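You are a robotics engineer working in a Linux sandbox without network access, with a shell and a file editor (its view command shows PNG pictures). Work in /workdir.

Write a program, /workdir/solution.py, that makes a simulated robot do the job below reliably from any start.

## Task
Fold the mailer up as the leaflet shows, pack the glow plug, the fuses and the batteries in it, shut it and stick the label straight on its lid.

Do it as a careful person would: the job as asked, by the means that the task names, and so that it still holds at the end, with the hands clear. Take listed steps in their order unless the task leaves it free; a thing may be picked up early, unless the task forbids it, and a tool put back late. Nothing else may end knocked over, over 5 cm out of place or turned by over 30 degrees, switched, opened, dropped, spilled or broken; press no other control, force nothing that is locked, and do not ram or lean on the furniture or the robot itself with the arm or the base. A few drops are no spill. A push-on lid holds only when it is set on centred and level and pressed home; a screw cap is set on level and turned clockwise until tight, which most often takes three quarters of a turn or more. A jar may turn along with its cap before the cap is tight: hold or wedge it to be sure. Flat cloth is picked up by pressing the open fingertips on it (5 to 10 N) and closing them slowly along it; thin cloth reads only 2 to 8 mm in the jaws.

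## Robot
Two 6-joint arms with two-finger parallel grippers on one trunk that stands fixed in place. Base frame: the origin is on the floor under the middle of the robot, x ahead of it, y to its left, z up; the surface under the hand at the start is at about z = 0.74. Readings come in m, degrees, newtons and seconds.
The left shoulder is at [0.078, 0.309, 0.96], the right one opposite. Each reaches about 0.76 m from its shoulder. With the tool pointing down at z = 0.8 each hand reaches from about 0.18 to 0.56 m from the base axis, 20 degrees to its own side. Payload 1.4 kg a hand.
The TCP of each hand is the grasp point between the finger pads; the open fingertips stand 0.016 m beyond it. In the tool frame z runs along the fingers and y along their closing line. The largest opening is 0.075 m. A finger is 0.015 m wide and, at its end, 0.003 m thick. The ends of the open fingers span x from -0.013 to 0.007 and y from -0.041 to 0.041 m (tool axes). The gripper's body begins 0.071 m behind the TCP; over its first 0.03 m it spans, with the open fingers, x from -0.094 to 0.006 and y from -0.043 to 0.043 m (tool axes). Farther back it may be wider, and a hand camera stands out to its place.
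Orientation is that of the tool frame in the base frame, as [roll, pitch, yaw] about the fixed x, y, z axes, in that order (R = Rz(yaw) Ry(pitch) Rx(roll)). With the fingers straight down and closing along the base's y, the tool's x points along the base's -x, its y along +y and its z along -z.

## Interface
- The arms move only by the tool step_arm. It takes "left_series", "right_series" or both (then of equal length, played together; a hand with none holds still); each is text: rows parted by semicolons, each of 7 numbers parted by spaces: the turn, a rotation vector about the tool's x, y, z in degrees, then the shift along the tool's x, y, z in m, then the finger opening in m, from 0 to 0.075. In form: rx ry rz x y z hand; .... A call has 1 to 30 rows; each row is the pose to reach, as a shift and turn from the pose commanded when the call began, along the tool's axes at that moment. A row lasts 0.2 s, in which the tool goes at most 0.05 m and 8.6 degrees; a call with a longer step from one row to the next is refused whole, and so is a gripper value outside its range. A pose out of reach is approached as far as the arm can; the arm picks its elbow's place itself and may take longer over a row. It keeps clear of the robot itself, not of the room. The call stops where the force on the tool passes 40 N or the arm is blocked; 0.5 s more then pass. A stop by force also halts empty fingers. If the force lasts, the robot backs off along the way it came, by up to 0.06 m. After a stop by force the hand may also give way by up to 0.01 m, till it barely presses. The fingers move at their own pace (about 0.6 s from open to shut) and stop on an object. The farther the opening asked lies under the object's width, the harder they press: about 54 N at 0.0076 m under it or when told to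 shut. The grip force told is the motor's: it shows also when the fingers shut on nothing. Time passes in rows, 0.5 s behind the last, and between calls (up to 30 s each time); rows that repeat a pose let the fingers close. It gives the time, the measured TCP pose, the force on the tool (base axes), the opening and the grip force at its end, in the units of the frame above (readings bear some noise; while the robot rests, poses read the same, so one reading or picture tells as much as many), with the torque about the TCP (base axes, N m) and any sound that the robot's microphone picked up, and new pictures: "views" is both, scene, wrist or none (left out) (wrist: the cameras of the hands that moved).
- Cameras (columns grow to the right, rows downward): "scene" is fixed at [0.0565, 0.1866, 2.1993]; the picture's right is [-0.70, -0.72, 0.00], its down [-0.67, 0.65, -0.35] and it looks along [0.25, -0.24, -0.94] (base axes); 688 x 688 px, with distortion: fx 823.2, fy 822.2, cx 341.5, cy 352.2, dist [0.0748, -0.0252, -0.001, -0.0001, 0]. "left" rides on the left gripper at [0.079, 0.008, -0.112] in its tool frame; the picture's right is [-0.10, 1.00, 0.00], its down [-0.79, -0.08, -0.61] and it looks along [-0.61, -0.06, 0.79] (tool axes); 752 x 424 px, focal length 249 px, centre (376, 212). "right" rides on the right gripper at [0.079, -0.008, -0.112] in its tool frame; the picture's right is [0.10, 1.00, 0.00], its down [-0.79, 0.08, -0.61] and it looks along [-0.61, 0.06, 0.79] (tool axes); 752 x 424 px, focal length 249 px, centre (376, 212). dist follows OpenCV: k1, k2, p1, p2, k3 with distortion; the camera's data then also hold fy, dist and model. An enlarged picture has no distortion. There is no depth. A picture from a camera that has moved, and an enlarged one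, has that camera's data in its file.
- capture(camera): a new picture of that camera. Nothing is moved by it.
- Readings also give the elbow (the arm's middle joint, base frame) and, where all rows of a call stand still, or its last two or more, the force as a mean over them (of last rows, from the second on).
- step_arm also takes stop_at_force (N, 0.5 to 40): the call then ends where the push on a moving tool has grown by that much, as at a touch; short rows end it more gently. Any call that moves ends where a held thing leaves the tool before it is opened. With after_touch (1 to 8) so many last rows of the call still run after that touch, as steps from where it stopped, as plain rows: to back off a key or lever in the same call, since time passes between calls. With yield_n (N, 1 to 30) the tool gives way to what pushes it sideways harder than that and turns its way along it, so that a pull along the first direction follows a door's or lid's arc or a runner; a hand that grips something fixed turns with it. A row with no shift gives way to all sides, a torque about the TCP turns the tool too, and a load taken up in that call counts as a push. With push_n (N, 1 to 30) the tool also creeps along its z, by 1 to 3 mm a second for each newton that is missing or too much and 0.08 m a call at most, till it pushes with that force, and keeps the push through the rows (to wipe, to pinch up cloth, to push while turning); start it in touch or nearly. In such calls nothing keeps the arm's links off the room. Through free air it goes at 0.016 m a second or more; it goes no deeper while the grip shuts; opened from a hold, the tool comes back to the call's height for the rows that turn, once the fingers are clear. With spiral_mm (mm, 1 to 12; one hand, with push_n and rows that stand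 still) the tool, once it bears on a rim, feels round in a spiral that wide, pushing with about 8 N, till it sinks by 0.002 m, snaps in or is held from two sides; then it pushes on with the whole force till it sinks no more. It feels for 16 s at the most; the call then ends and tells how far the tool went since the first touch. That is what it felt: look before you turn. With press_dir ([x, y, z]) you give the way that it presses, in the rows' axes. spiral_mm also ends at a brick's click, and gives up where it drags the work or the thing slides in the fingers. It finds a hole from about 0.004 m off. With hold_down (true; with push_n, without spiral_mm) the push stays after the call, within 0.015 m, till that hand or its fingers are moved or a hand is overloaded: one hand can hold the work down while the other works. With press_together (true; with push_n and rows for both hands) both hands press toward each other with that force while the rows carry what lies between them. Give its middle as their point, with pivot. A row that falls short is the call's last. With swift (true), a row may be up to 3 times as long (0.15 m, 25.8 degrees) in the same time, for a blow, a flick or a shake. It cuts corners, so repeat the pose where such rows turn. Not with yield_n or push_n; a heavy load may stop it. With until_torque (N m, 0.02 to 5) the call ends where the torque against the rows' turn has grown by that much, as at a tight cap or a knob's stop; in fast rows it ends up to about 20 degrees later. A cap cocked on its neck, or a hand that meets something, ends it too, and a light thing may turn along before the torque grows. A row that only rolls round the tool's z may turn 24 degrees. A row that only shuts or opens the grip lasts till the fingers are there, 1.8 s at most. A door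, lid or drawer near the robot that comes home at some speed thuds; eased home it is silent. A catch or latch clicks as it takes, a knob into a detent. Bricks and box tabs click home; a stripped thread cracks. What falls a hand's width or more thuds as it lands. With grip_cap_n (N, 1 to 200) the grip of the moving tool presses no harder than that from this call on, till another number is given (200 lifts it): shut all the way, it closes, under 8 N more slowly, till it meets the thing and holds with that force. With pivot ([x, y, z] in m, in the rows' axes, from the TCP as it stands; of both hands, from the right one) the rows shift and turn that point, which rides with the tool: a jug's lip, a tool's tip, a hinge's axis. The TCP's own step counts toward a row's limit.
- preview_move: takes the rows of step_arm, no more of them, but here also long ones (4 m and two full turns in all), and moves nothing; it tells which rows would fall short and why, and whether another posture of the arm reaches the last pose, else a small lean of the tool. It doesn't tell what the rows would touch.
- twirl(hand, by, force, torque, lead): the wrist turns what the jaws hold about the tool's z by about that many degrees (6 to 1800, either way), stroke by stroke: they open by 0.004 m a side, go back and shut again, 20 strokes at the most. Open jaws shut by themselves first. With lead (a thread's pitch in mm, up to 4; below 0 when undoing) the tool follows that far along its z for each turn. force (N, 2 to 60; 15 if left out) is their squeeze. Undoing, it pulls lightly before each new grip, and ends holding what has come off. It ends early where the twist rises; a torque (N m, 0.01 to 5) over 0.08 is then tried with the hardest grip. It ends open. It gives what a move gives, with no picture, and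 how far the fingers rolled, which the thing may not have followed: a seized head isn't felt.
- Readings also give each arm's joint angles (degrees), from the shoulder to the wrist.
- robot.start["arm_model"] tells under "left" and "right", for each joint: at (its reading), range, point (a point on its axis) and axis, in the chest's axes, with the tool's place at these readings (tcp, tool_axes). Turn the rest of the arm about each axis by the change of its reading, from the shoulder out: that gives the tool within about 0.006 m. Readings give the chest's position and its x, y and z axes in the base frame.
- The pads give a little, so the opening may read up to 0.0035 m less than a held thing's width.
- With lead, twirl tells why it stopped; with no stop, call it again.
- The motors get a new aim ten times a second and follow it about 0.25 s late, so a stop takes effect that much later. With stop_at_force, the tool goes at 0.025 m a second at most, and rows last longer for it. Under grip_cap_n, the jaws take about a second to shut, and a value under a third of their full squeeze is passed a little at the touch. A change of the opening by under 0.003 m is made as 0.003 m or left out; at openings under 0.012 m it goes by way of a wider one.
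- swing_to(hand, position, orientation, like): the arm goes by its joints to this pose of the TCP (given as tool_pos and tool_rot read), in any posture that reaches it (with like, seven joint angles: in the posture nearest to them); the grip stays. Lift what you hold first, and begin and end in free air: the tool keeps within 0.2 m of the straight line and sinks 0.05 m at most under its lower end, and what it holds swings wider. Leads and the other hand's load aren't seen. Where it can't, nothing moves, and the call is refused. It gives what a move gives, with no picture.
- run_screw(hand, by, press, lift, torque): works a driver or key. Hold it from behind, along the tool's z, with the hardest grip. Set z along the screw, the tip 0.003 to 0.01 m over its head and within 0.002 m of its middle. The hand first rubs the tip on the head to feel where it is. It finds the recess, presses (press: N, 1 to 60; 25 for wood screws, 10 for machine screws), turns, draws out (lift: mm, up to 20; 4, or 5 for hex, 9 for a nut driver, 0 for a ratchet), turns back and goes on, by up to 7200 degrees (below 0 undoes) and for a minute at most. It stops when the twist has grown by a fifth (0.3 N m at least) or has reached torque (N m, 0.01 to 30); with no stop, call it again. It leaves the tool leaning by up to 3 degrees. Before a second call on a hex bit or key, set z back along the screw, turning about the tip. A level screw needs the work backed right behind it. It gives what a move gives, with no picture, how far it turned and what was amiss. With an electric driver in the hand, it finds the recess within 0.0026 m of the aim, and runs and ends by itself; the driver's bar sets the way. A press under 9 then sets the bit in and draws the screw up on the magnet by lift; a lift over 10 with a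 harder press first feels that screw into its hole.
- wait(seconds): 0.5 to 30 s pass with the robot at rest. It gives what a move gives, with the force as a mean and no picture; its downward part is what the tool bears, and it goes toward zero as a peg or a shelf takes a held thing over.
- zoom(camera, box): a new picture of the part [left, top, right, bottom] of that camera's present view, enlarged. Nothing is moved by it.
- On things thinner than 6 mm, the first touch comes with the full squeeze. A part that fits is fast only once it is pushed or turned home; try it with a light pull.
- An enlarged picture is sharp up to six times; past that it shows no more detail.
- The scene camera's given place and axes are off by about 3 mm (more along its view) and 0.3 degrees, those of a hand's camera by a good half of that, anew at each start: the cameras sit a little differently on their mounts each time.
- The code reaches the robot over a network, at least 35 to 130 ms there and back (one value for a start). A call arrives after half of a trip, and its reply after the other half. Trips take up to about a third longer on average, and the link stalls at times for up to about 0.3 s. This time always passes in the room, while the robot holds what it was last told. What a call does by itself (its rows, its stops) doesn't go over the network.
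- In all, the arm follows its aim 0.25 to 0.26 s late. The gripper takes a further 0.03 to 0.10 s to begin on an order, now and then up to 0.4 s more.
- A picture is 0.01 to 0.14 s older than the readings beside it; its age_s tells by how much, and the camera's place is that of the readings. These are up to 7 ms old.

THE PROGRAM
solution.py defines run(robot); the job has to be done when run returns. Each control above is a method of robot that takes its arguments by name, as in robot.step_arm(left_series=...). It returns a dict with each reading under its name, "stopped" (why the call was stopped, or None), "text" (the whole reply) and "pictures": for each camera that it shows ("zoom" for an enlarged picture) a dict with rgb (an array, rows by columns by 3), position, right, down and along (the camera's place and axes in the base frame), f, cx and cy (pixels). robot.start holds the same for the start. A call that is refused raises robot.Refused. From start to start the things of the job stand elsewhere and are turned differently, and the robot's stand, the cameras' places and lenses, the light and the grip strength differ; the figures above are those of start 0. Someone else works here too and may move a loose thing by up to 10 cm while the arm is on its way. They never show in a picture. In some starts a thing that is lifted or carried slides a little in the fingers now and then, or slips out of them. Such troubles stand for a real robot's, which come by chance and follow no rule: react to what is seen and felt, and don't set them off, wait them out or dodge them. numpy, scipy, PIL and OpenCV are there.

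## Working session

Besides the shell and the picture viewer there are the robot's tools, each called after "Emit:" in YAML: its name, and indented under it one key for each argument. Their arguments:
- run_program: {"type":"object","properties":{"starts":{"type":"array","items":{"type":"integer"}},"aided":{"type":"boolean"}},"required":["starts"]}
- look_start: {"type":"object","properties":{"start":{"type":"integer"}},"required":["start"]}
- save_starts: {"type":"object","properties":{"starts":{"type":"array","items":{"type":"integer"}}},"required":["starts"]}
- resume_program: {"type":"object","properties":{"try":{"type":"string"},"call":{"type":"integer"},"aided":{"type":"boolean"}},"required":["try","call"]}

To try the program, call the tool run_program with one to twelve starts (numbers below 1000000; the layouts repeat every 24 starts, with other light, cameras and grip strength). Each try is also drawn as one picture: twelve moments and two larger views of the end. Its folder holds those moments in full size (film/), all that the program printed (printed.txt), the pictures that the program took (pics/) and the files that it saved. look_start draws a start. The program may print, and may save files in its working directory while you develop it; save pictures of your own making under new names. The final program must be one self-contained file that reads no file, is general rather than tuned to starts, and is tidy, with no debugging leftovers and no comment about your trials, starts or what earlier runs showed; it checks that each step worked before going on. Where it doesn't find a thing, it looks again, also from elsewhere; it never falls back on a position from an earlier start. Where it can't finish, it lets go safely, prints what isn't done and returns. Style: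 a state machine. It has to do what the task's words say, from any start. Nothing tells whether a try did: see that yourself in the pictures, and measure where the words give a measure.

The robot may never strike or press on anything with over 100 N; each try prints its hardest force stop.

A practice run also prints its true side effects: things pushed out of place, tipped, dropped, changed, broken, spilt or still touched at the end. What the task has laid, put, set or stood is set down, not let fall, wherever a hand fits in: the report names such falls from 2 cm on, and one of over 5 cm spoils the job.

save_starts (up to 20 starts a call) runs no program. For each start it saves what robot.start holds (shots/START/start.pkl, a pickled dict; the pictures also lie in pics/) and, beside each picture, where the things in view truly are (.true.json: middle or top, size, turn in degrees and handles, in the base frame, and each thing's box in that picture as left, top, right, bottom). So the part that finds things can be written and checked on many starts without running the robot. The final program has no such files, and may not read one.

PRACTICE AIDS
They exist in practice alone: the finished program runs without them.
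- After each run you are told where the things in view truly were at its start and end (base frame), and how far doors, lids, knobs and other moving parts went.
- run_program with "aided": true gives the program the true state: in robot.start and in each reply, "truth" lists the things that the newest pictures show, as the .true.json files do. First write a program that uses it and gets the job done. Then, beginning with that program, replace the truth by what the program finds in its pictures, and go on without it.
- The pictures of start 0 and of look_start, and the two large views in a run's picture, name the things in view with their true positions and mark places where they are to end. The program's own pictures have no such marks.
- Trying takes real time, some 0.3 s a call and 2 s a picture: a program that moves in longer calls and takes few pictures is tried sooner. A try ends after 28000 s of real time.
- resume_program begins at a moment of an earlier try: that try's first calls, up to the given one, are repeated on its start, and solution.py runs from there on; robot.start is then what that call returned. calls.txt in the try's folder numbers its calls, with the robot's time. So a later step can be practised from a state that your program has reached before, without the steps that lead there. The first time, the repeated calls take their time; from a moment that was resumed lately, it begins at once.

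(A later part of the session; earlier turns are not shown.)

```bash
cd /workdir; for s in 44 37 31 25; do echo "== $s"; grep -o -e 'see[0-9]* [a-z]* [a-zA-Z]* [0-9]*/[0-9]* d[-0-9,]*' runs/053_start$s/log.txt | awk '{printf "%s:%s:%s ", $3, $4, $5}' | cut -c1-1900; echo; done; cat dev/x9.py; cat dev/mk.py
```

```text
== 44
ok:463/55:d-1,0,0 ok:895/31:d-3,3,0 ok:870/73:d-1,1,0 ok:567/33:d-4,4,1 ok:564/39:d-0,-0,-0 ok:468/44:d1,1,-0 ok:535/38:d1,5,0 ok:650/33:d-0,-1,-0 ok:562/19:d-0,0,-0 ok:464/42:d0,1,0 ok:515/40:d0,-0,-0 ok:365/47:d0,0,0 ok:416/76:d0,-4,-0 ok:502/28:d2,1,-0 ok:531/32:d1,-0,-0 ok:700/59:d-1,1,0 ok:636/32:d1,-0,0 ok:813/68:d-0,-0,0 ok:762/32:d1,-1,-0 ok:724/64:d-0,0,0 ok:709/50:d0,2,-0 ok:854/109:d0,0,-0 ok:898/36:d4,0,0 ok:775/74:d1,2,0 ok:788/67:d2,-2,-0 ok:938/92:d0,1,0 ok:874/83:d1,0,-0 ok:655/65:d5,1,0 ok:532/62:d0,-1,0 ok:594/78:d-2,1,0 ok:483/72:d0,-1,-0 ok:368/53:d-1,-0,0 ok:570/49:d2,-1,1 FAIL:178/263:d0,0,0 FAIL:133/319:d0,0,0 FAIL:84/320:d0,0,0 FAIL:132/283:d0,0,0 ok:430/43:d1,-38,3 ok:724/34:d3,-6,-1 ok:721/61:d-1,-5,-1 ok:676/65:d1,-0,-0 ok:448/30:d8,-10,-6 ok:260/27:d-2,-4,-0 ok:313/57:d-3,-1,-1 ok:261/30:d-1,-1,-0 ok:339/22:d-1,1,0 ok:306/15:d-4,1,0 ok:337/12:d0,-0,-0 ok:386/62:d2,-0,-0 ok:338/13:d-1,-1,-0 ok:398/66:d1,-0,-0 ok:339/21:d-0,-1,0 ok:503/57:d-1,-2,0 ok:323/29:d2,1,0 ok:331/60:d1,1,0 ok:509/53:d1,-2,-0 ok:356/32:d-2,-1,-1 ok:335/60:d2,-1,-0 ok:495/24:d1,-1,-0 ok:540/34:d0,0,0 ok:454/28:d-0,-1,0 ok:446/17:d-1,-2,-1 ok:361/21:d1,-2,0 ok:402/16:d1,0,0 ok:462/21:d1,3,0 ok:390/23:d2,-0,1 ok:292/22:d-1,2,-0 ok:550/35:d1,-2,0 ok:478/42:d10,-4,-7 ok:627/73:d5,-4,-2 ok:579/74:d0,-0,0 ok:515/66:d-0,-0,0 ok:510/29:d0,0,0 ok:409/30:d-0,1,0 ok:435/27:d0,0,0 ok:381/19:d-0,-1,-1 

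== 37
ok:386/107:d0,1,-1 ok:1001/18:d4,3,0 ok:947/24:d1,1,0 ok:697/40:d1,0,-0 FAIL:95/357:d0,0,0 FAIL:94/374:d0,0,0 FAIL:147/376:d0,0,0 FAIL:76/382:d0,0,0 FAIL:148/362:d0,0,0 ok:698/242:d-24,-7,8 ok:475/216:d-4,1,0 FAIL:81/440:d0,0,0 FAIL:77/458:d0,0,0 ok:485/274:d-12,3,8 ok:489/236:d-2,0,0 FAIL:102/369:d0,0,0 FAIL:68/377:d0,0,0 ok:525/288:d-10,5,7 ok:499/233:d-5,2,1 FAIL:62/380:d0,0,0 FAIL:80/323:d0,0,0 FAIL:70/323:d0,0,0 FAIL:78/375:d0,0,0 FAIL:116/274:d0,0,0 FAIL:97/438:d0,0,0 ok:556/167:d-16,6,8 ok:488/233:d-4,-0,0 FAIL:107/375:d0,0,0 FAIL:86/336:d0,0,0 FAIL:106/356:d0,0,0 FAIL:125/387:d0,0,0 FAIL:132/286:d0,0,0 FAIL:101/415:d0,0,0 ok:555/162:d-16,5,8 ok:501/243:d-4,1,0 FAIL:101/267:d0,0,0 FAIL:94/376:d0,0,0 ok:585/113:d8,27,-3 ok:549/91:d1,-1,1 FAIL:44/415:d0,0,0 FAIL:106/500:d0,0,0 FAIL:120/483:d0,0,0 FAIL:54/483:d0,0,0 FAIL:110/271:d0,0,0 FAIL:199/478:d0,0,0 FAIL:156/404:d0,0,0 FAIL:114/327:d0,0,0 FAIL:107/308:d0,0,0 FAIL:181/480:d0,0,0 FAIL:112/381:d0,0,0 FAIL:111/252:d0,0,0 FAIL:124/325:d0,0,0 ok:565/260:d-18,5,12 ok:475/213:d-2,1,1 FAIL:142/405:d0,0,0 FAIL:164/384:d0,0,0 FAIL:101/428:d0,0,0 FAIL:88/345:d0,0,0 FAIL:106/232:d0,0,0 ok:585/260:d-25,-10,12 ok:489/221:d2,-2,1 FAIL:135/404:d0,0,0 FAIL:125/358:d0,0,0 FAIL:121/433:d0,0,0 FAIL:101/429:d0,0,0 FAIL:142/329:d0,0,0 ok:590/259:d-17,-3,12 ok:399/232:d-1,-0,1 FAIL:52/366:d0,0,0 FAIL:67/377:d0,0,0 FAIL:106/360:d0,0,0 FAIL:76/345:d0,0,0 FAIL:118/283:d0,0,0 ok:533/241:d-12,2,10 ok:465/227:d-1,0,0 FAIL:44/413:d0,0,0 FAIL:100/341:d0,0,0 FAIL:118/373:d0,0,0 FAIL:121/362:d0,0,0 FAIL:118/256:d0,0,0 ok:567/210:d-8,-14,11 ok:458/231:d4,-2,0 FAIL:113/361:d0,0,0 FAIL:110/350:d0,0,0 FAIL:132/386:d0,0,0 FAIL:107/385:d0,0,0 

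== 31
ok:457/70:d-1,0,1 ok:721/100:d-5,0,-0 ok:554/159:d-2,-1,-0 ok:538/59:d-1,2,-0 FAIL:98/359:d0,0,0 FAIL:93/382:d0,0,0 FAIL:97/383:d0,0,0 FAIL:76/366:d0,0,0 FAIL:175/331:d0,0,0 FAIL:178/422:d0,0,0 FAIL:129/478:d0,0,0 FAIL:181/323:d0,0,0 FAIL:146/355:d0,0,0 FAIL:193/442:d0,0,0 FAIL:140/490:d0,0,0 FAIL:170/333:d0,0,0 FAIL:156/359:d0,0,0 FAIL:191/368:d0,0,0 FAIL:209/447:d0,0,0 FAIL:189/303:d0,0,0 FAIL:148/352:d0,0,0 FAIL:182/439:d0,0,0 FAIL:157/459:d0,0,0 FAIL:224/379:d0,0,0 FAIL:151/347:d0,0,0 FAIL:191/439:d0,0,0 FAIL:166/457:d0,0,0 FAIL:175/330:d0,0,0 FAIL:188/318:d0,0,0 FAIL:192/441:d0,0,0 FAIL:144/491:d0,0,0 FAIL:170/341:d0,0,0 FAIL:163/381:d0,0,0 FAIL:170/438:d0,0,0 FAIL:157/450:d0,0,0 FAIL:105/434:d0,0,0 FAIL:127/385:d0,0,0 FAIL:172/422:d0,0,0 FAIL:148/489:d0,0,0 FAIL:115/438:d0,0,0 FAIL:168/290:d0,0,0 FAIL:173/423:d0,0,0 FAIL:144/485:d0,0,0 FAIL:127/424:d0,0,0 

== 25
ok:420/129:d1,2,2 ok:872/32:d-5,-2,0 ok:496/70:d-2,-1,-0 ok:485/13:d-1,0,-0 FAIL:98/439:d0,0,0 ok:639/19:d7,2,-1 ok:554/17:d-0,-0,-0 FAIL:90/390:d0,0,0 ok:597/29:d5,1,1 ok:566/15:d0,-0,0 FAIL:98/385:d0,0,0 ok:606/33:d6,-1,1 ok:569/11:d0,0,0 FAIL:84/362:d0,0,0 ok:587/13:d1,-1,1 ok:569/12:d-0,0,0 FAIL:94/349:d0,0,0 ok:601/12:d4,5,-0 ok:558/15:d0,0,0 FAIL:92/341:d0,0,0 ok:581/16:d7,-1,-0 ok:563/13:d0,0,0 FAIL:87/341:d0,0,0 ok:580/12:d12,2,-1 ok:557/14:d0,0,0 FAIL:88/337:d0,0,0 ok:580/11:d7,-3,-1 ok:557/12:d0,0,0 FAIL:81/351:d0,0,0 ok:578/11:d8,-1,-1 ok:559/15:d0,0,0 FAIL:90/354:d0,0,0 ok:591/13:d6,-6,-2 ok:566/9:d0,-0,0 FAIL:83/366:d0,0,0 ok:580/17:d5,-3,-1 ok:561/14:d0,-0,0 FAIL:91/356:d0,0,0 ok:576/16:d8,-3,-1 ok:566/12:d0,-0,0 FAIL:99/373:d0,0,0 ok:590/27:d3,2,-0 ok:575/12:d0,0,0 FAIL:88/369:d0,0,0 ok:607/11:d4,-4,-1 ok:563/11:d0,-0,0 FAIL:88/356:d0,0,0 ok:581/14:d3,-2,-1 ok:558/12:d-0,-0,0 FAIL:68/368:d0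,0,0 ok:592/15:d6,-2,-2 ok:562/12:d0,-0,0 FAIL:79/364:d0,0,0 ok:582/12:d4,1,-0 ok:555/16:d0,0,0 FAIL:81/351:d0,0,0 ok:582/11:d7,4,-0 ok:557/17:d0,0,0 FAIL:81/346:d0,0,0 ok:579/10:d-1,-5,-2 ok:548/12:d0,0,0 FAIL:86/368:d0,0,0 ok:579/12:d2,-5,-1 

_step=Job.step
def step(self,state):
    n=DEV.n;t=time.time();A=dict(self.angles);new=_step(self,state)
    if DEV.n>n or getattr(DEV,'dry',0) and state!='take_stock' and time.time()-t>1:
        DEV.states=getattr(DEV,'states',0)+1;M=self.mailer.M;T=true_angles()
        LOG('--',state,*(['>',new] if new!='take_stock' else []),'|',*['%s=%.0f%s'%(short(k),v,'(%.0f)'%T[k] if k in T else '') for k,v in self.angles.items() if abs(v-A[k])>3 or abs(v-T.get(k,v))>6],'@%.0f,%.0f,%.0f'%(M[0,3],M[1,3],bearing(M[:3,0])),*([true_place()] if T else []),'c%d'%DEV.n)
        if not getattr(DEV,'dry',0):
            if DEV.snap: SNAP(230)
            SAVE('%s%d'%(new,DEV.n))
    return 'done' if new in DEV.stop else new
Job.step=step;DEV.stop=();DEV.snap=True
def experiment(robot):
    w,name=begin(robot,Job)
    if name: Job.survey=lambda self:name.rstrip('0123456789')
    w.run()
# usage: mk.py exp.py [run:statename ...]   builds solution.py from src + overlay + exp, embedding saved states
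import sys,glob,zlib,base64,os
s=''.join(open(f).read() for f in sorted(glob.glob('/workdir/src/*.py')))
if len(sys.argv)>1:
    s+=open('/workdir/dev/over.py').read()+open('/workdir/dev/'+sys.argv[1]).read()
    for a in sys.argv[2:]:
        r,n=a.split(':')
        for f in sorted(glob.glob('/workdir/runs/%s_*/state_%s*_%s.pkl'%(r.split('@')[0].zfill(3),''.join(r.split('@')[1:]),n))):
            _,st,t,_=os.path.basename(f).split('_',3);d=os.path.dirname(f)
            s+='STATES[(%s,%s)]=%r\n'%(st,t,base64.b64encode(zlib.compress(open(f,'rb').read())))
            print(os.path.basename(d),os.path.basename(f))
else: s=''.join(l for l in s.splitlines(True) if not l.strip().startswith(('LOG(','REP(')))
open('/workdir/solution.py','w').write(s);compile(s,'solution.py','exec')
```

```bash
cd /workdir; cat src/35_things.py src/45_goods.py
```

```text
# ---------------------------------------------------------------- the cartons and the label

class Thing:
    """A block of known size and colour that lies level. T is the pose of its middle, or None while it is not found."""

    def __init__(self, name, size, height, tint=None):
        self.name, self.size, self.height, self.tint = name, np.array(size, float), height, tint
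        self.corners = np.array([(x, y, z) for x in (-1, 1) for y in (-1, 1) for z in (-1, 1)]) * self.size / 2
        self.T = None

    def mask(self, picture):
        """The pixels that have its colour, and the white print among them."""
        table = (picture.light > 4.2) & (picture.warmth < picture.card_warmth)
        tint = picture.log[..., ::2] - picture.log[..., 1:2]
        tint = tint - np.median(tint[table], 0)
        share = tint @ unit(self.tint)
        share = share * (share > 0.9 * np.linalg.norm(tint, axis=2)) / np.linalg.norm(self.tint)
        core = cv2.morphologyEx((share > 0.45).astype(np.uint8), cv2.MORPH_OPEN, np.ones((2, 2), np.uint8))
        near = cv2.dilate(core, cv2.getStructuringElement(cv2.MORPH_ELLIPSE, (23, 23))) > 0
        bright = picture.light > np.median(picture.light[table]) + 0.28
        return (core > 0) | near & (bright | (share > 0.3) & (picture.light > np.median(picture.light[table]) - 0.1))

    def plausible(self, picture, C, T):
        return True

    def distance(self, X, T=None):
        """How far points lie from it, or would if it had this pose."""
        return np.linalg.norm(np.maximum(abs(apply(inv(self.T if T is None else T), X)) - self.size / 2, 0), axis=-1)

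    def outline(self, picture, C, T):
        U = picture.pixels(apply(T, self.corners), C)
        return U[cv2.convexHull(U.astype(np.float32), returnPoints=False).ravel()]

    def blobs(self, picture, C):
        """For each patch of about the right size: its place, its rim and the pixels to a millimetre there."""
        mask = cv2.morphologyEx(self.mask(picture).astype(np.uint8), cv2.MORPH_CLOSE, np.ones((7, 7), np.uint8))
        for rim in cv2.findContours(mask, cv2.RETR_EXTERNAL, cv2.CHAIN_APPROX_NONE)[0]:
            ray = C[:3, :3] @ np.r_[(rim[:, 0].mean(0) - picture.centre) / picture.focal, 1]
            depth = (self.height - C[2, 3]) / min(ray[2], -1e-3)
            if len(rim) > 20 and 0 < depth < 2500:
                T = pose(C[:3, 3] + depth * ray)
                if 0.3 < cv2.contourArea(rim) / cv2.contourArea(self.outline(picture, C, T).astype(np.float32)) < 2.5:
                    yield T[:3, 3], rim[:, 0].astype(float), picture.focal[0] / depth

    def sight(self, picture, C):
        """Its pose in a picture taken from the camera pose C, or None."""
        found = []
        for place, rim, scale in self.blobs(picture, C):
            tolerance = 1 + scale

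            def placed(x):
                return pose(place + x[:3], turn(UP * x[3]))

            def misses(x):
                return (outside(self.outline(picture, C, placed(x)), rim) + 0.5) / tolerance

            for yaw in range(0, 360, 60):
                x = np.array([0, 0, 0, yaw], float)
                for width in (8, 8, 4, 4, 2, 2, 1, 1, 1):
                    J, r = slope(misses, x), misses(x)
                    weighted = J.T / (1 + (r / width) ** 2) ** 2
                    x -= np.linalg.solve(weighted @ J + np.diag([0.01, 0.01, 0.3, 0.01]), weighted @ r + [0, 0, 0.3 * x[2], 0])
                T = placed(x)
                outline = self.outline(picture, C, T)
                marks = np.vstack([np.linspace(a, b, 2 + int(np.linalg.norm(b - a)))
                                   for a, b in zip(outline, np.roll(outline, -1, 0))])
                share = (cKDTree(rim).query(marks)[0] < tolerance + 0.5).mean()
                if share > 0.7 and abs(x[2]) < 0.06 * abs(C[2, 3] - self.height) + 5 and self.plausible(picture, C, T):
                    found.append((share, T))
        self.share = max([f[0] for f in found], default=0)
        return max(found, key=lambda entry: entry[0])[1] if found else None


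class Label(Thing):
    """The label. On its feeder, its y points from its free end into the feeder."""

    def __init__(self, height=75, on_feeder=True):
        super().__init__('label', (62, 84, 0.2), height)
        self.on_feeder = on_feeder

    def distance(self, X, T=None):
        """How far points lie from the feeder, with the label on it."""
        return np.linalg.norm(np.maximum(abs(apply(inv(self.T), X) - [0, 30, -37]) - [61, 72, 38], 0), axis=-1)

    def mask(self, picture):
        return picture.light > np.percentile(picture.light, 99.8) - 0.3

    def plausible(self, picture, C, T):
        """The dark feeder lies round its far end, and the lighter table beyond its free end."""
        if not self.on_feeder:
            return True
        spots = np.array([(x, y, 0) for x in (-42, -20, 0, 20, 42) for y in (10, 30, 55, 80) if y > 50 or abs(x) > 40])
        far, near = (picture.sample(picture.light, picture.pixels(apply(T, spots * way), C)) for way in (1, -1))
        dark, warmth = np.percentile(far, 75), picture.sample(picture.warmth, picture.pixels(apply(T, spots), C))
        return np.median(warmth) < picture.card_warmth and dark < np.percentile(picture.light, 99.8) - 0.9 and dark < np.percentile(near, 75) - 0.2


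class Carton(Thing):
    """One of the goods. It is set down at x in the mailer: along the front wall, or behind that and across."""

    def __init__(self, name, size, tint, x, in_front):
        super().__init__(name, size, size[2] / 2, tint)
        self.x, self.in_front, self.packed = x, in_front, False
        self.leans = (12, 25, 0) if in_front else (40, 30, 22)

    def rim(self):
        """Points round it, where it lies."""
        corners = apply(self.T, self.corners[[0, 2, 6, 4, 0]] * [1, 1, 0])
        return np.vstack([np.linspace(a, b, 8) for a, b in zip(corners, corners[1:])])

    def shows_inside(self, picture, C):
        """Tells whether a camera above the mailer, with this pose in the mailer's frame, sees it between the walls."""
        solid = cv2.morphologyEx(self.mask(picture).astype(np.uint8), cv2.MORPH_OPEN, np.ones((7, 7), np.uint8))
        rays = np.c_[(np.argwhere(solid)[:, ::-1] - picture.centre) / picture.focal, np.ones(solid.sum())] @ C[:3, :3].T
        depth = (2 * self.height - C[2, 3]) / np.minimum(rays[:, 2], -1e-3)
        inside = outside(OUTLINE['base'], C[:3, 3] + depth[:, None] * rays) < -4
        return ((depth[inside] / picture.focal[0]) ** 2).sum() > 0.2 * self.size[0] * self.size[1]

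    def berths(self):
        """The hand's poses in which it can be set down, leaning away from the lid."""
        if self.in_front:
            return [pose([self.x, y, 0], attitude(180, (180, 12), (-90, roll))) for y, roll in ((-5, 13), (1, 18), (7, 23))]
        return [pose([self.x, y, 0], attitude(-90, (-90, lean))) for y, lean in ((16, 41), (12, 40), (8, 38))]


def goods():
    return [Carton('glow plug', (100, 22, 19), (-0.72, -0.47), 0, True),
            Carton('fuses', (60, 40, 16), (1.08, -0.04), -28, False),
            Carton('batteries', (50, 36, 16), (-0.5, 0.58), 29, False)]


# ---------------------------------------------------------------- handling the cartons and the label

GENTLE = 12     # the grip on a carton
OVERVIEW = pose([0, -25, 95], attitude(180, (180, 12), (-90, 16)))
VIEWPOINTS = [(330, 330, 180), (450, 220, 170), (430, 430, 200), (330, 120, 160), (300, 440, 130)]


def peeling(style):
    """The poses, in the label's frame, from which a hand looks at it twice, in which it takes it, and that peel it off."""
    camera, lean, tilt = style
    G = pose([0, -29, 0], attitude(camera, (0, lean), (-90, tilt)))
    looks = [shifted(G, UP * up - G[:3, 2] * back) for back, up in ((60, 25), (35, 5))]
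    return looks + [shifted(G, v) for v in ([0, 0, 0], [0, 0, 15], [0, -8, 35], [0, -33, 60], [0, -53, 90])]


def laying(style):
    """The poses that lay the label on the lid, far end first."""
    return [pose([10, 44 - 71 * cos(slope), LID + 1 + 71 * sin(slope)], attitude(style[0], (0, style[1]), (-90, tilt)))
            for slope, tilt in ((49, 45), (35, 48), (20, 50), (4, 52))]


def on_label(x, y):
    return standing(attitude(180, (180, 50)), x, y, LID)


BESIDE_LABEL = standing(leaning(25, 30, 1), 70, 0, LID)


class Packer(Worker):
    """Handles the cartons, with the left hand, and the label, with the right one. Their poses are in the base frame."""

    def __init__(self, robot):
        super().__init__(robot)
        self.load = None        # the carton in the left hand, and the pose in which it was taken

    def spot(self, thing, picture):
        """Notes where a picture just taken shows a thing, and tells whether it does."""
        C = self.mailer.camera(picture)
        T = thing.sight(picture, C)
        LOG('  spot', thing.name, picture.camera, None if T is None else (T[:3, 3], round(bearing(T[:3, 0]))))
        if T is None or not (180 < T[0, 3] < 850 and abs(T[1, 3]) < 680) or picture.camera != 'scene' and gap(C, T)[0] > 600:
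            return False
        thing.T = T @ flat_pose(0, 0, 180) if thing is not self.label and thing.T is not None and T[:3, 0] @ thing.T[:3, 0] < 0 else T
        return True

    def find(self, *things):
        """Seeks things from one viewpoint after another."""
        missing = list(things)
        for viewpoint in [None] + VIEWPOINTS:
            arms = [arm for arm in self.hand.values() if any((thing is self.label) == (arm is self.right) for thing in missing)]
            for arm in arms if viewpoint else []:
                x, y, camera = viewpoint
                self.go((arm, pose([x, y * arm.side, 230], attitude(camera * arm.side, (180, 30)))), height=120)
            for camera in ['scene'] + [arm.name for arm in arms]:
                picture = self.rig.picture(camera)
                missing = [thing for thing in missing if not self.spot(thing, picture)]
                if not missing:
                    return
        raise Trouble('the %s cannot be found' % missing[0].name)

    def close_in(self, arm, thing, T, opening, height=100):
        """Takes a hand to a pose near a thing and looks at it from there. Tells whether it lies where it was thought to."""
        before = thing.T
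        self.rig.play(self.route(arm, T, height).grip(opening).dwell(3))
        if not self.spot(thing, self.rig.picture(arm.name)):
            self.rig.play(self.up(arm, height))
            self.find(thing)
            return False
        return gap(before, thing.T)[0] < 35 and gap(before, thing.T)[1] < 15

    def dragging(self, carton, way):
        """The poses in which shut fingers can drag a carton along a way, or None."""
        arm = self.left
        home = bearing(arm.points[0] - way[0][:3, 3])
        for lean in (15, 0, 30, 42, 54):
            for camera in (0, 50, -50, 95, -95):
                R = attitude(home + camera, (home, lean))
                poses = [standing(R, *T[:2, 3], carton.size[2]) for T in way]
                keys = [raised(poses[0], 80), *poses[::3], poses[-1], raised(poses[-1], 80)]
                if all(arm.posture(T) is not None for T in keys) and self.clearance(arm, keys, UPPER_POINTS, carton) > 14:
                    return poses
        return None

    def drag(self, carton, poses):
        """Slides a carton over the table with a fingertip that passes these poses."""
        arm, before = self.left, carton.T
        if not self.close_in(arm, carton, raised(poses[0], 75), 0):
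            return
        poses = [shifted(T, (carton.T - before)[:3, 3] * [1, 1, 0]) for T in poses]
        self.rig.play(Path(arm).to(shifted(poses[0], UP * 12), rows=3))
        self.rig.settle(arm, shifted(poses[0], UP * 12), 2)
        self.rig.play(Path(arm).to(poses[0], -UP * 2).to(poses[0], -UP * 10, rows=3).dwell())
        start = arm.true_pose()
        LOG('landed', (start - poses[0])[:3, 3], arm.felt)
        self.haul(arm, poses, 10)
        carton.T = shifted(carton.T, (arm.true_pose() - start)[:3, 3] * [1, 1, 0])
        LOG('dragged', carton.T[:3, 3], arm.true_pose()[2, 3])
        self.rig.play(Path(arm).to(arm.true_pose(), rows=3).by(UP * 60))
        picture = self.rig.picture(arm.name)
        if not self.spot(carton, picture):
            self.find(carton)

    def carton_grasp(self, carton, T):
        """The best grasp, in its own frame, on a carton that has this pose; or None if there is none."""
        arm, found = self.left, []
        fingers = np.vstack([finger_points(carton.size[1] + 22)[::3], HAND_POINTS])
        for lean in carton.leans:
            for camera in (0, 180):
                G = standing(attitude(camera, (camera, lean)), 0, 0, 4 - carton.height)
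                poses = [shifted(T @ G, UP * z) for z in (0, 40, 90)]
                if all(arm.posture(step) is not None for step in poses):
                    found.append((min(self.clearance(arm, poses, fingers, carton), 14), -len(found), G))
        return max(found)[2] if found and max(found)[0] > 6 else None

    def pick(self, carton, G):
        arm, width = self.left, carton.size[1]
        if not self.close_in(arm, carton, shifted(carton.T @ G, UP * 70), width + 24):
            return
        T = carton.T @ G
        for z in (22, 0):
            self.rig.play(Path(arm).to(shifted(T, UP * z), rows=3))
            self.rig.settle(arm, shifted(T, UP * z), 2)
        self.rig.play(Path(arm).grip(0).dwell(6), grip_cap_n=GENTLE)
        LOG('gripped', carton.name, arm.width, apply(inv(carton.T), arm.true_pose()[:3, 3]))
        if abs(arm.width - width + 1) > 5:
            raise Trouble('the %s was missed' % carton.name)
        arm.shape = np.vstack([HAND_POINTS, apply(inv(G), carton.corners)])
        self.load, carton.T = (carton, T), None

    def unload(self, T):
        """Lowers the carton in the hand the last of the way to a pose, and opens the fingers."""
        arm, (carton, _) = self.left, self.load
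        self.rig.play(Path(arm).to(T, step=8).by(NO_FORCE, force=-UP * 1.5).dwell(), loaded=True)
        REP('set', arm)
        self.rig.play(Path(arm).to(arm.true_pose()).grip(carton.size[1] + 7).dwell(2))
        self.load, arm.shape = None, HAND_POINTS

    def set_in(self):
        """Sets the carton in the hand down at its place in the mailer."""
        arm, (carton, _) = self.left, self.load
        upper = np.vstack([finger_points(carton.size[1] + 6)[400:], UPPER_POINTS])

        def over(T, z):
            return shifted(T, [0, -max(0, z - 26) / 3, z])

        berths = [shifted(T, UP * (CARD + 1 - (arm.shape @ T[2, :3]).min())) for T in carton.berths()]
        T = max(berths, key=lambda T: min(7, self.clearance(arm, [self.at(over(T, z)) for z in range(0, 81, 10)], upper)))
        self.approach(90, (arm, over(T, 80)), loaded=True)
        for z in (62, 26):
            self.rig.play(Path(arm).to(self.at(over(T, z)), step=12), loaded=True)
            self.rig.settle(arm, self.at(over(T, z)), 2.5, 2)
        self.unload(self.at(T))
        self.rig.play(Path(arm).to(self.at(over(T, 26)), step=13).to(self.at(over(T, 85))))

    def inspect(self):
        """Looks into the mailer, notes which cartons are in it, and tells the pose of the front one if it shows well."""
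        self.approach(0, (self.left, OVERVIEW))
        picture = self.rig.picture('left')
        C = inv(self.mailer.M) @ self.mailer.camera(picture)
        for carton in self.cartons:
            carton.packed = carton.shows_inside(picture, C)
        T = self.cartons[0].sight(picture, pose(-UP * CARD) @ C)
        LOG('inside', [carton.packed for carton in self.cartons], None if T is None else (T[:3, 3], bearing(T[:3, 0])))
        return T

    def nudge(self, T):
        """Pushes the carton that has this pose in the mailer towards the front wall."""
        arm, x, y = self.left, np.clip(T[0, 3], -15, 15), min(T[1, 3] + 21, 22)
        behind = standing(attitude(180, (180, 12), (-90, np.interp(y, [0, 18], [20, 28]))), x, y, CARD + 4)
        pushed = standing(attitude(180, (180, 12), (-90, 13)), x, -15, CARD + 4)
        self.rig.play(Path(arm).to(self.at(shifted(behind, [0, -14, 70]))).to(self.at(shifted(behind, UP * 28)), step=14))
        self.rig.settle(arm, self.at(shifted(behind, UP * 28)), 2)
        self.rig.play(Path(arm).to(self.at(behind), step=8).dwell().to(self.at(pushed), step=6))
        self.rig.settle(arm, self.at(pushed), 3, 2)
        REP('pushed', arm)
        self.rig.play(Path(arm).by(self.way([0, 7, 0])).by(UP * 25).to(self.at(OVERVIEW)))

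    def peel(self, style):
        """Takes the label by its free end and peels it off the feeder. Tells whether it is in the fingers."""
        arm, label, poses = self.right, self.label, peeling(style)
        if not self.close_in(arm, label, label.T @ poses[0], 44, 150):
            return False
        self.rig.play(Path(arm).to(label.T @ poses[1], rows=3))
        self.spot(label, self.rig.picture(arm.name))
        G = label.T @ poses[2]
        astride = shifted(G, -5 * G[:3, 1] * np.sign(G[2, 1]))
        self.rig.play(Path(arm).to(astride, step=12))
        self.rig.settle(arm, astride, 2)
        self.rig.play(Path(arm).to(G).grip(0).dwell(3), grip_cap_n=200)
        path = Path(arm)
        for T in poses[3:]:
            path.to(label.T @ T, step=8)
        self.rig.play(path)
        LOG('peeled', arm.width)
        picture = self.rig.picture(arm.name)
        return label.sight(picture, self.mailer.camera(picture)) is None

    def lay(self, style):
        """Lays the label in the fingers on the lid, and lets it go while the other hand holds it down."""
        arm, holder, poses = self.right, self.left, laying(style)
        self.rig.play(self.up(arm, 160))
        self.approach(0, (arm, shifted(poses[0], UP * 45)), (holder, shifted(on_label(-100, 45), UP * 60)))
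        self.rig.play(Path(arm).to(self.at(shifted(poses[0], UP * 8)), rows=3))
        self.rig.settle(arm, self.at(shifted(poses[0], UP * 8)))
        for T in poses:
            self.rig.play(Path(arm).to(self.at(T), step=6))
        REP('laid', arm)
        self.rig.play(Path(holder).to(self.at(shifted(on_label(8, 34), UP * 25))))
        self.hold(holder, on_label(8, 34), 6)
        across = arm.true_pose()[:3, 1]
        path = Path(arm).grip(16).by(8 * across * np.sign(across[2]), rows=2).dwell(2)
        self.rig.play(path.by(self.way([0, -30, 0]), step=6).by(self.way([30, -20, 40])))

    def smooth(self):
        """Strokes the label down from end to end, while the other hand holds the mailer."""
        arm, holder = self.left, self.right
        self.rig.play(self.up(arm, 85))
        self.approach(85, (arm, on_label(10, 38)), (holder, BESIDE_LABEL))
        self.hold(holder, BESIDE_LABEL, 16)
        self.hold(arm, on_label(10, 40), 7)
        self.rig.play(Path(arm).to(self.at(on_label(10, -38)), self.way([0, -6, -6]), step=10))
        REP('wiped', arm)
        self.withdraw(120, arm, holder)

    def label_on_lid(self):
        """The label's pose in the mailer's frame as the cameras show it on the lid, or None."""
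        for camera in HANDS + ('scene',):
            picture = self.rig.picture(camera)
            T = Label(LID, on_feeder=False).sight(picture, inv(self.mailer.M) @ self.mailer.camera(picture))
            LOG('  on lid', camera, None if T is None else (T[:3, 3], bearing(T[:3, 0])))
            if T is not None and np.linalg.norm(T[:2, 3]) < 90:
                return T
        return None
```

```bash
cd /workdir; cat dev/ed.py; cat dev/over.py; cat dev/dry.py | head -150
```

```text
def sub(f,*pairs):
    s=open('/workdir/src/'+f).read()
    for a,b in pairs:
        assert s.count(a)==1,(f,a,s.count(a));s=s.replace(a,b)
    open('/workdir/src/'+f,'w').write(s)
def cut(f,a,b,new):
    s=open('/workdir/src/'+f).read();i=s.index(a);j=len(s) if b is None else s.index(b,i)
    open('/workdir/src/'+f,'w').write(s[:i]+new+s[j:])


# ======== DEV OVERLAY
import os, io, time, pickle, base64, zlib, traceback
np.set_printoptions(precision=1, suppress=True, linewidth=200)
DEV = type('D', (), {})()
DEV.log = None; DEV.n = 0; DEV.t = 0; DEV.truth = {}; DEV.live = {}; DEV.k = 0; DEV.worker = None; DEV.trace = 0; DEV.pics = True; DEV.more = 0; DEV.keys = set(); DEV.keyed = 0
def LOG(*a):
    if DEV.log is None: DEV.log = open('log.txt', 'w')
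    __import__('builtins').print('%5.1f' % DEV.t, *[('%.1f' % x if isinstance(x, (float, np.floating)) else x) for x in a], file=DEV.log, flush=True)
def start_number():
    import re
    return int(re.findall(r'start(\d+)', os.getcwd())[-1])
def variant(): return start_number() // 24
def short(n): return ''.join(w[0].upper() if w in ('left', 'right') else w[:2] for w in n.split()).replace('frea', 'F').replace('baea', 'B')
TN = {'front': 'front wall', 'back': 'back wall', 'lid': 'lid', 'flap': 'tuck flap'}
for _s in ('left ', 'right '):
    TN.update({_s + 'front ear': _s + 'front ear', _s + 'back ear': _s + 'back ear', _s + 'outer': _s + 'outer wall', _s + 'top': _s + 'wall top', _s + 'inner': _s + 'inner wall', _s + 'wing': _s + 'lid wing'})
def true_angles(): return {n: DEV.live['mailer ' + TN[n]]['now'] for n in PANELS[1:] if 'mailer ' + TN[n] in DEV.live}
def fmt(a, lim=1.9): return ' '.join('%s=%.0f' % (short(n), v) for n, v in a.items() if abs(v) > lim)
def true_place():
    m = DEV.live.get('mailer')
    return '' if m is None else '@%.0f,%.0f,%.0f t%.0f' % (m['centre'][0] * 1000, m['centre'][1] * 1000, m['yaw'], m['tilt'])
class Proxy:
    def __init__(s, r): s.r = r; s.start = r.start; s.Refused = r.Refused; s.note(r.start)
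    def note(s, x):
        DEV.t = x.get('t', DEV.t)
        if x.get('truth') is not None:
            DEV.live = {t['name']: t for t in x['truth']}; DEV.truth.update(DEV.live)
    def __getattr__(s, n):
        def f(**k):
            x = getattr(s.r, n)(**k); DEV.n += 1; s.note(x)
            if x.get('stopped'): LOG('STOPPED', x['stopped'])
            new = set(x) - DEV.keys; DEV.keys |= new
            DEV.keyed = 1
            for line in x.get('text', '').split('\n'):
                if any(w in line.lower() for w in ('sound', 'heard', 'click', 'thud', 'microph')): LOG('TEXT', line[:200])
            return x
        return f
def hull(opening):
    P = [finger_points(opening)[::7]]; w = 46 + opening * .32
    P.append([(x, y, z) for x in np.linspace(-95, 5, 9) for y in np.linspace(-w, w, 8) for z in (-87, -106)])
    P.append([(-45 + 30 * cos(a), 30 * sin(a), z) for a in range(0, 360, 30) for z in range(-110, -240, -15)])
    P.append([(x, y, z) for x in range(0, 101, 14) for y in (-22, 0, 22) for z in (-124, -150)])
    return np.vstack(P)
def card_gap(X, angles):
    best = (999, '')
    for n, F in panel_frames(angles).items():
        Y = apply(inv(F), X); d = np.hypot(np.maximum(outside(OUTLINE[n], Y), 0), Y[:, 2]).min() - HALF
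        best = min(best, (d, n))
    return best
def REP(tag, *arms):
    w = DEV.worker; o = []
    for a in arms:
        o += [a.name[0], w.where(a)[:3, 3], 'aim', (inv(w.mailer.M) @ a.forward(a.aim))[:3, 3], 'F', w.mailer.M[:3, :3].T @ a.felt] + (['w', a.width] if a.width > 1 else [])
    LOG(tag, *o, '|', fmt(true_angles()), true_place())
def TRUE(arm):
    w = DEV.worker; k = w.mailer; p = w.rig.picture(arm.name); A = {**k.angles, **true_angles()}
    C = inv(k.M) @ k.camera(p); mount = inv(arm.forward(arm.angles)) @ p.pose @ pose(k.x[k.MOUNTS[arm.name]])
    g = EdgeFit([View(p, C)], np.diag([8, 8, 8, 3, 3, 3]) ** 2, A, {}, np.zeros(6), [30, 20, 12, 8, 5, 3, 3])
    LOG('      true', (g.views[0].nudged(g.x) @ inv(mount))[:3, 3], g.x[3:6], g.matched, g.missed, fmt(true_angles()))
def TC(*names):
    m = DEV.live.get('mailer') or DEV.truth['mailer']; M = flat_pose(m['centre'][0] * 1000, m['centre'][1] * 1000, m['yaw'])
    for n in names:
        t = DEV.live.get(n); c = None if t is None else np.array(t['centre']) * 1000 - UP * 740
        LOG('  truly', n, *([] if t is None else [c, 'in mailer', apply(inv(M), c), wrap(t['yaw'] - m['yaw']), 'tilt', t['tilt']]))
def SNAP(r=170, p=None):
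    w = DEV.worker
    if not DEV.pics: return
    pic = DEV.scene; p = w.mailer.M[:3, 3] + UP * 40 if p is None else p
    u = pic.pixels(p, pic.pose); r = r * pic.focal[0] / np.linalg.norm(p - pic.pose[:3, 3])
    w.rig.robot.zoom(camera='scene', box=[int(max(0, u[0] - r)), int(max(0, u[1] - r)), int(min(688, u[0] + r)), int(min(688, u[1] + r))])
_observe = Tracker.observe
def observe(self, *pictures):
    if not getattr(DEV, 'dry', 0):
        os.makedirs('obs', exist_ok=True); b = io.BytesIO()
        Pk(b).dump((self, [({k: getattr(p, k) for k in ('camera', 'focal', 'centre', 'distortion', 'pose')}, cv2.imencode('.png', p.rgb)[1]) for p in pictures], DEV.live))
        open('obs/%03d.pkl' % (DEV.k + 1), 'wb').write(b.getvalue())
    before = self.x[24:27].copy(); A = dict(self.angles); t0 = time.time(); ok = _observe(self, *pictures); f = self.last_fit; DEV.k += 1
    for p in pictures:
        if p.camera == 'scene': DEV.scene = Picture.__new__(Picture); DEV.scene.__dict__ = {k: getattr(p, k) for k in ('pose', 'focal', 'centre', 'distortion')}
    T = true_angles(); d = self.x[24:27] - before
    LOG('  see%d' % DEV.k, ''.join(p.camera[0] for p in pictures), 'ok' if ok else 'FAIL', '%d/%d' % (f.matched, f.missed), 'd%.0f,%.0f,%.0f' % tuple(d), *([f.x[:f.n], time.time() - t0] if DEV.more else []),
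        *['%s=%.0f(%s)' % (short(n), f.angles[n], '%.0f' % T[n] if n in T else '') for n in A if abs(f.angles[n] - A[n]) > 2 or abs(f.angles[n] - T.get(n, f.angles[n])) > 3])
    os.makedirs('fit', exist_ok=True); cv2.imwrite('fit/%03d.jpg' % DEV.k, drawfit(pictures, f))
    return ok
def drawfit(pictures, f):
    I = [p.rgb[..., ::-1].copy() for p in pictures]
    for u, g, s, h, n in zip(*f.marks): cv2.circle(I[n], tuple(np.round(u).astype(int).tolist()), 1, ((0, 255, 0) if s else (255, 200, 0)) if g else ((128, 128, 128) if h else (0, 0, 255) if s else (255, 0, 255)), -1)
    return np.hstack([cv2.resize(i, (i.shape[1] * I[0].shape[0] // i.shape[0], I[0].shape[0])) for i in I])
Tracker.observe = observe
_play = Rig.play
def play(self, *paths, **options):
    from scipy.spatial import cKDTree
    w = DEV.worker; n = max(len(p.rows) for p in paths); worst = [(999, 0), (999, 0, ''), (999, 0)]
    for p in paths: p.dwell(n - len(p.rows))
    for i in range(n):
        H = {a.name: apply(a.forward(a.aim), hull(a.opening)) for a in self.arms.values()}
        for p in paths:
            H[p.arm.name] = X = p.arm.body(p.arm.forward(p.rows[i][0]), hull(p.rows[i][2]))
            body = X[np.r_[hull(p.rows[i][2])[:, 2] < -45, [True] * len(WRIST_POINTS)]]; d, name = card_gap(apply(inv(w.mailer.M), body), w.mailer.angles)
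            worst[1] = min(worst[1], (d, i, p.arm.name[0] + ':' + name), (body[:, 2].min(), i, 'table'))
            worst[2] = min(worst[2], (shelf_distance(X), i))
        H = {a.name: a.body(a.command, hull(a.opening)) for a in self.arms.values()}
        for p in paths:
            q, f = p.rows[i][:2]; H[p.arm.name] = p.arm.body(p.arm.forward(q - p.arm.offset + (SERVO_GIVE + GEAR_GIVE) * p.arm.torques(q, f)), hull(p.rows[i][2]))
        worst[0] = min(worst[0], (cKDTree(H['left']).query(H['right'])[0].min(), i))
    if worst[0][0] < 24: LOG('   !hands %.0f row %d/%d' % (*worst[0], n))
    if worst[1][0] < 1 and __import__('sys')._getframe(1).f_code.co_name not in ('haul', 'squeeze', 'draw_down'): LOG('   !card %.0f row %d %s' % worst[1], n)
    if worst[2][0] < 10: LOG('   !shelf %.0f row %d' % worst[2])
    if not DEV.trace: return _play(self, *paths, **options)
    first, step = DEV.trace; DEV.trace = 0; first = first % n
    cuts = sorted({0, n, *range(first, n, step)})
    for a, b in zip(cuts, cuts[1:]):
        part = []
        for p in paths:
            q = Path(p.arm); q.rows = p.rows[a:b]; part.append(q)
        _play(self, *part, **options); REP('    r%d' % b, *[p.arm for p in paths])
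        if getattr(DEV, 'cam', 0): TRUE(self.arms[DEV.cam])
Rig.play = play
class Pk(pickle.Pickler):
    def persistent_id(s, o):
        if isinstance(o, type) and globals().get(o.__name__) is o and o.__name__ != 'Rotation': return ('c', o.__name__)
        if isinstance(o, Proxy): return ('robot',)
        if type(o).__name__ == 'EdgeFit': return ('none',)
class Un(pickle.Unpickler):
    def persistent_load(s, p): return globals()[p[1]] if p[0] == 'c' else DEV.robot if p[0] == 'robot' else None
def SAVE(name):
    b = io.BytesIO(); Pk(b).dump((name, DEV.worker, DEV.n, DEV.k, DEV.scene.__dict__, DEV.truth))
    open('state_%d_%d_%s.pkl' % (start_number(), round(DEV.t * 10), name), 'wb').write(b.getvalue())
STATES = {}
def begin(robot, make):
    """returns (worker, name of the saved state or None)"""
    DEV.robot = Proxy(robot)
    if DEV.t > 0.5:
        key = min((k for k in STATES if k[0] == start_number()), key=lambda k: abs(k[1] - DEV.t * 10))
        name, DEV.worker, DEV.n, DEV.k, sc, tr = Un(io.BytesIO(zlib.decompress(base64.b64decode(STATES[key])))).load()
        DEV.scene = Picture.__new__(Picture); DEV.scene.__dict__ = sc; DEV.truth = {**tr, **DEV.truth}; LOG('resumed', key, name)
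        for k, v in make(DEV.robot).__dict__.items() if 'arm_model' in robot.start else (): DEV.worker.__dict__.setdefault(k, v)
        DEV.worker.rig.__dict__.setdefault('clicks', 0); w = DEV.worker
        if not hasattr(w, 'things'): w.cartons, w.label = goods(), Label(); w.things = w.cartons + [w.label]
        for a in w.rig.arms.values(): a.__dict__.setdefault('shape', HAND_POINTS)
        return DEV.worker, name
    DEV.worker = make(DEV.robot)
    return DEV.worker, None
def print(*a): LOG('PRINT', *a)
def run(robot):
    try: experiment(robot)
    except Exception: LOG('TRACE', [(f.name, f.lineno) for f in traceback.extract_tb(__import__('sys').exc_info()[2])], traceback.format_exc().strip().split('\n')[-1])
# runs solution.py against a kinematic stand-in (no physics; looks are skipped)
import sys,os,pickle,glob,json,numpy as np
for n in map(int,sys.argv[1:]):
    d='/tmp/dry/start%d'%n;os.makedirs(d,exist_ok=True);os.chdir(d)
    G={};exec(compile(open('/workdir/solution.py').read(),'solution.py','exec'),G);DEV=G['DEV']
    truth={t['name']:t for f in glob.glob('/workdir/shots/%d/pics/*.true.json'%(n%24)) for t in json.load(open(f))['things']}
    OPEN={'left':75,'right':75}
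    class Robot:
        class Refused(Exception): pass
        def __init__(s):
            s.start=pickle.load(open('/workdir/shots/%d/start.pkl'%(n%24),'rb'));s.now={k:v for k,v in s.start.items() if k.startswith(('left_','right_','t'))and k!='text'};s.now['stopped']=None
        def step_arm(s,**k):
            for h in('left','right'):
                if h+'_series' in k: rows=len(k[h+'_series'].split(';'));OPEN[h]=float(k[h+'_series'].split()[-1])*1000
            if k.get('grip_cap_n')==8: DEV.worker.rig.clicks+=2
            s.now['t']+=.2*rows+.6;return dict(s.now)
        def capture(s,camera): return dict(s.now,pictures=s.start['pictures'])
        def swing_to(s,**k): s.now['t']+=2;return dict(s.now)
        def zoom(s,**k): return dict(s.now)
        def wait(s,**k): return dict(s.now)
    DEV.pics=False;DEV.log=open('log.txt','w');DEV.dry=True
    def take(self,r):
        for a in self.arms.values():
            a.angles=a.aim-a.offset+G['GEAR_GIVE']*a.torques(a.aim,a.force);a.reading=a.forward(a.angles);a.width=max(OPEN[a.name],3);w=DEV.worker
            for c in w.cartons if w else []:
                if OPEN[a.name]==0 and (c.T is not None and np.linalg.norm(c.T[:3,3]-a.true_pose()[:3,3])<7 or w.load and w.load[0] is c and a is w.left): a.width=c.size[1]
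        return r
    def sw(self,a,T): a.aim=a.posture(T)+a.offset;a.command=T;take(self,None)
    def spot(self,th,p):
        if th.T is None: t=truth[th.name];th.T=G['pose'](np.array(t['centre'])*1000-G['UP']*740,G['turn'](G['UP']*t['yaw']))
        return True
    def inspect(self):
        self.approach(0,(self.left,G['OVERVIEW']))
        for c in self.cartons: c.packed=c.T is None
        return G['pose']([0,-30 if self.attempts['making room inside'] else -5,0])
    G['Packer'].spot=spot;G['Packer'].inspect=inspect;G['Packer'].label_on_lid=lambda s:np.eye(4);G['Label'].sight=lambda *a:None
    G['Rig'].swing_to=sw;G['Rig'].take=take;G['Worker'].look=lambda *a,**k:None;G['REP']=lambda *a:None;G['Picture'].__init__,pi=(lambda s,d,c:pi(s,d,c) if DEV.n==0 else None),G['Picture'].__init__
    G['Tracker'].camera,tc=(lambda s,p,x=None:tc(s,p,x) if DEV.n==0 else np.eye(4)),G['Tracker'].camera
    G['run'](Robot())
```

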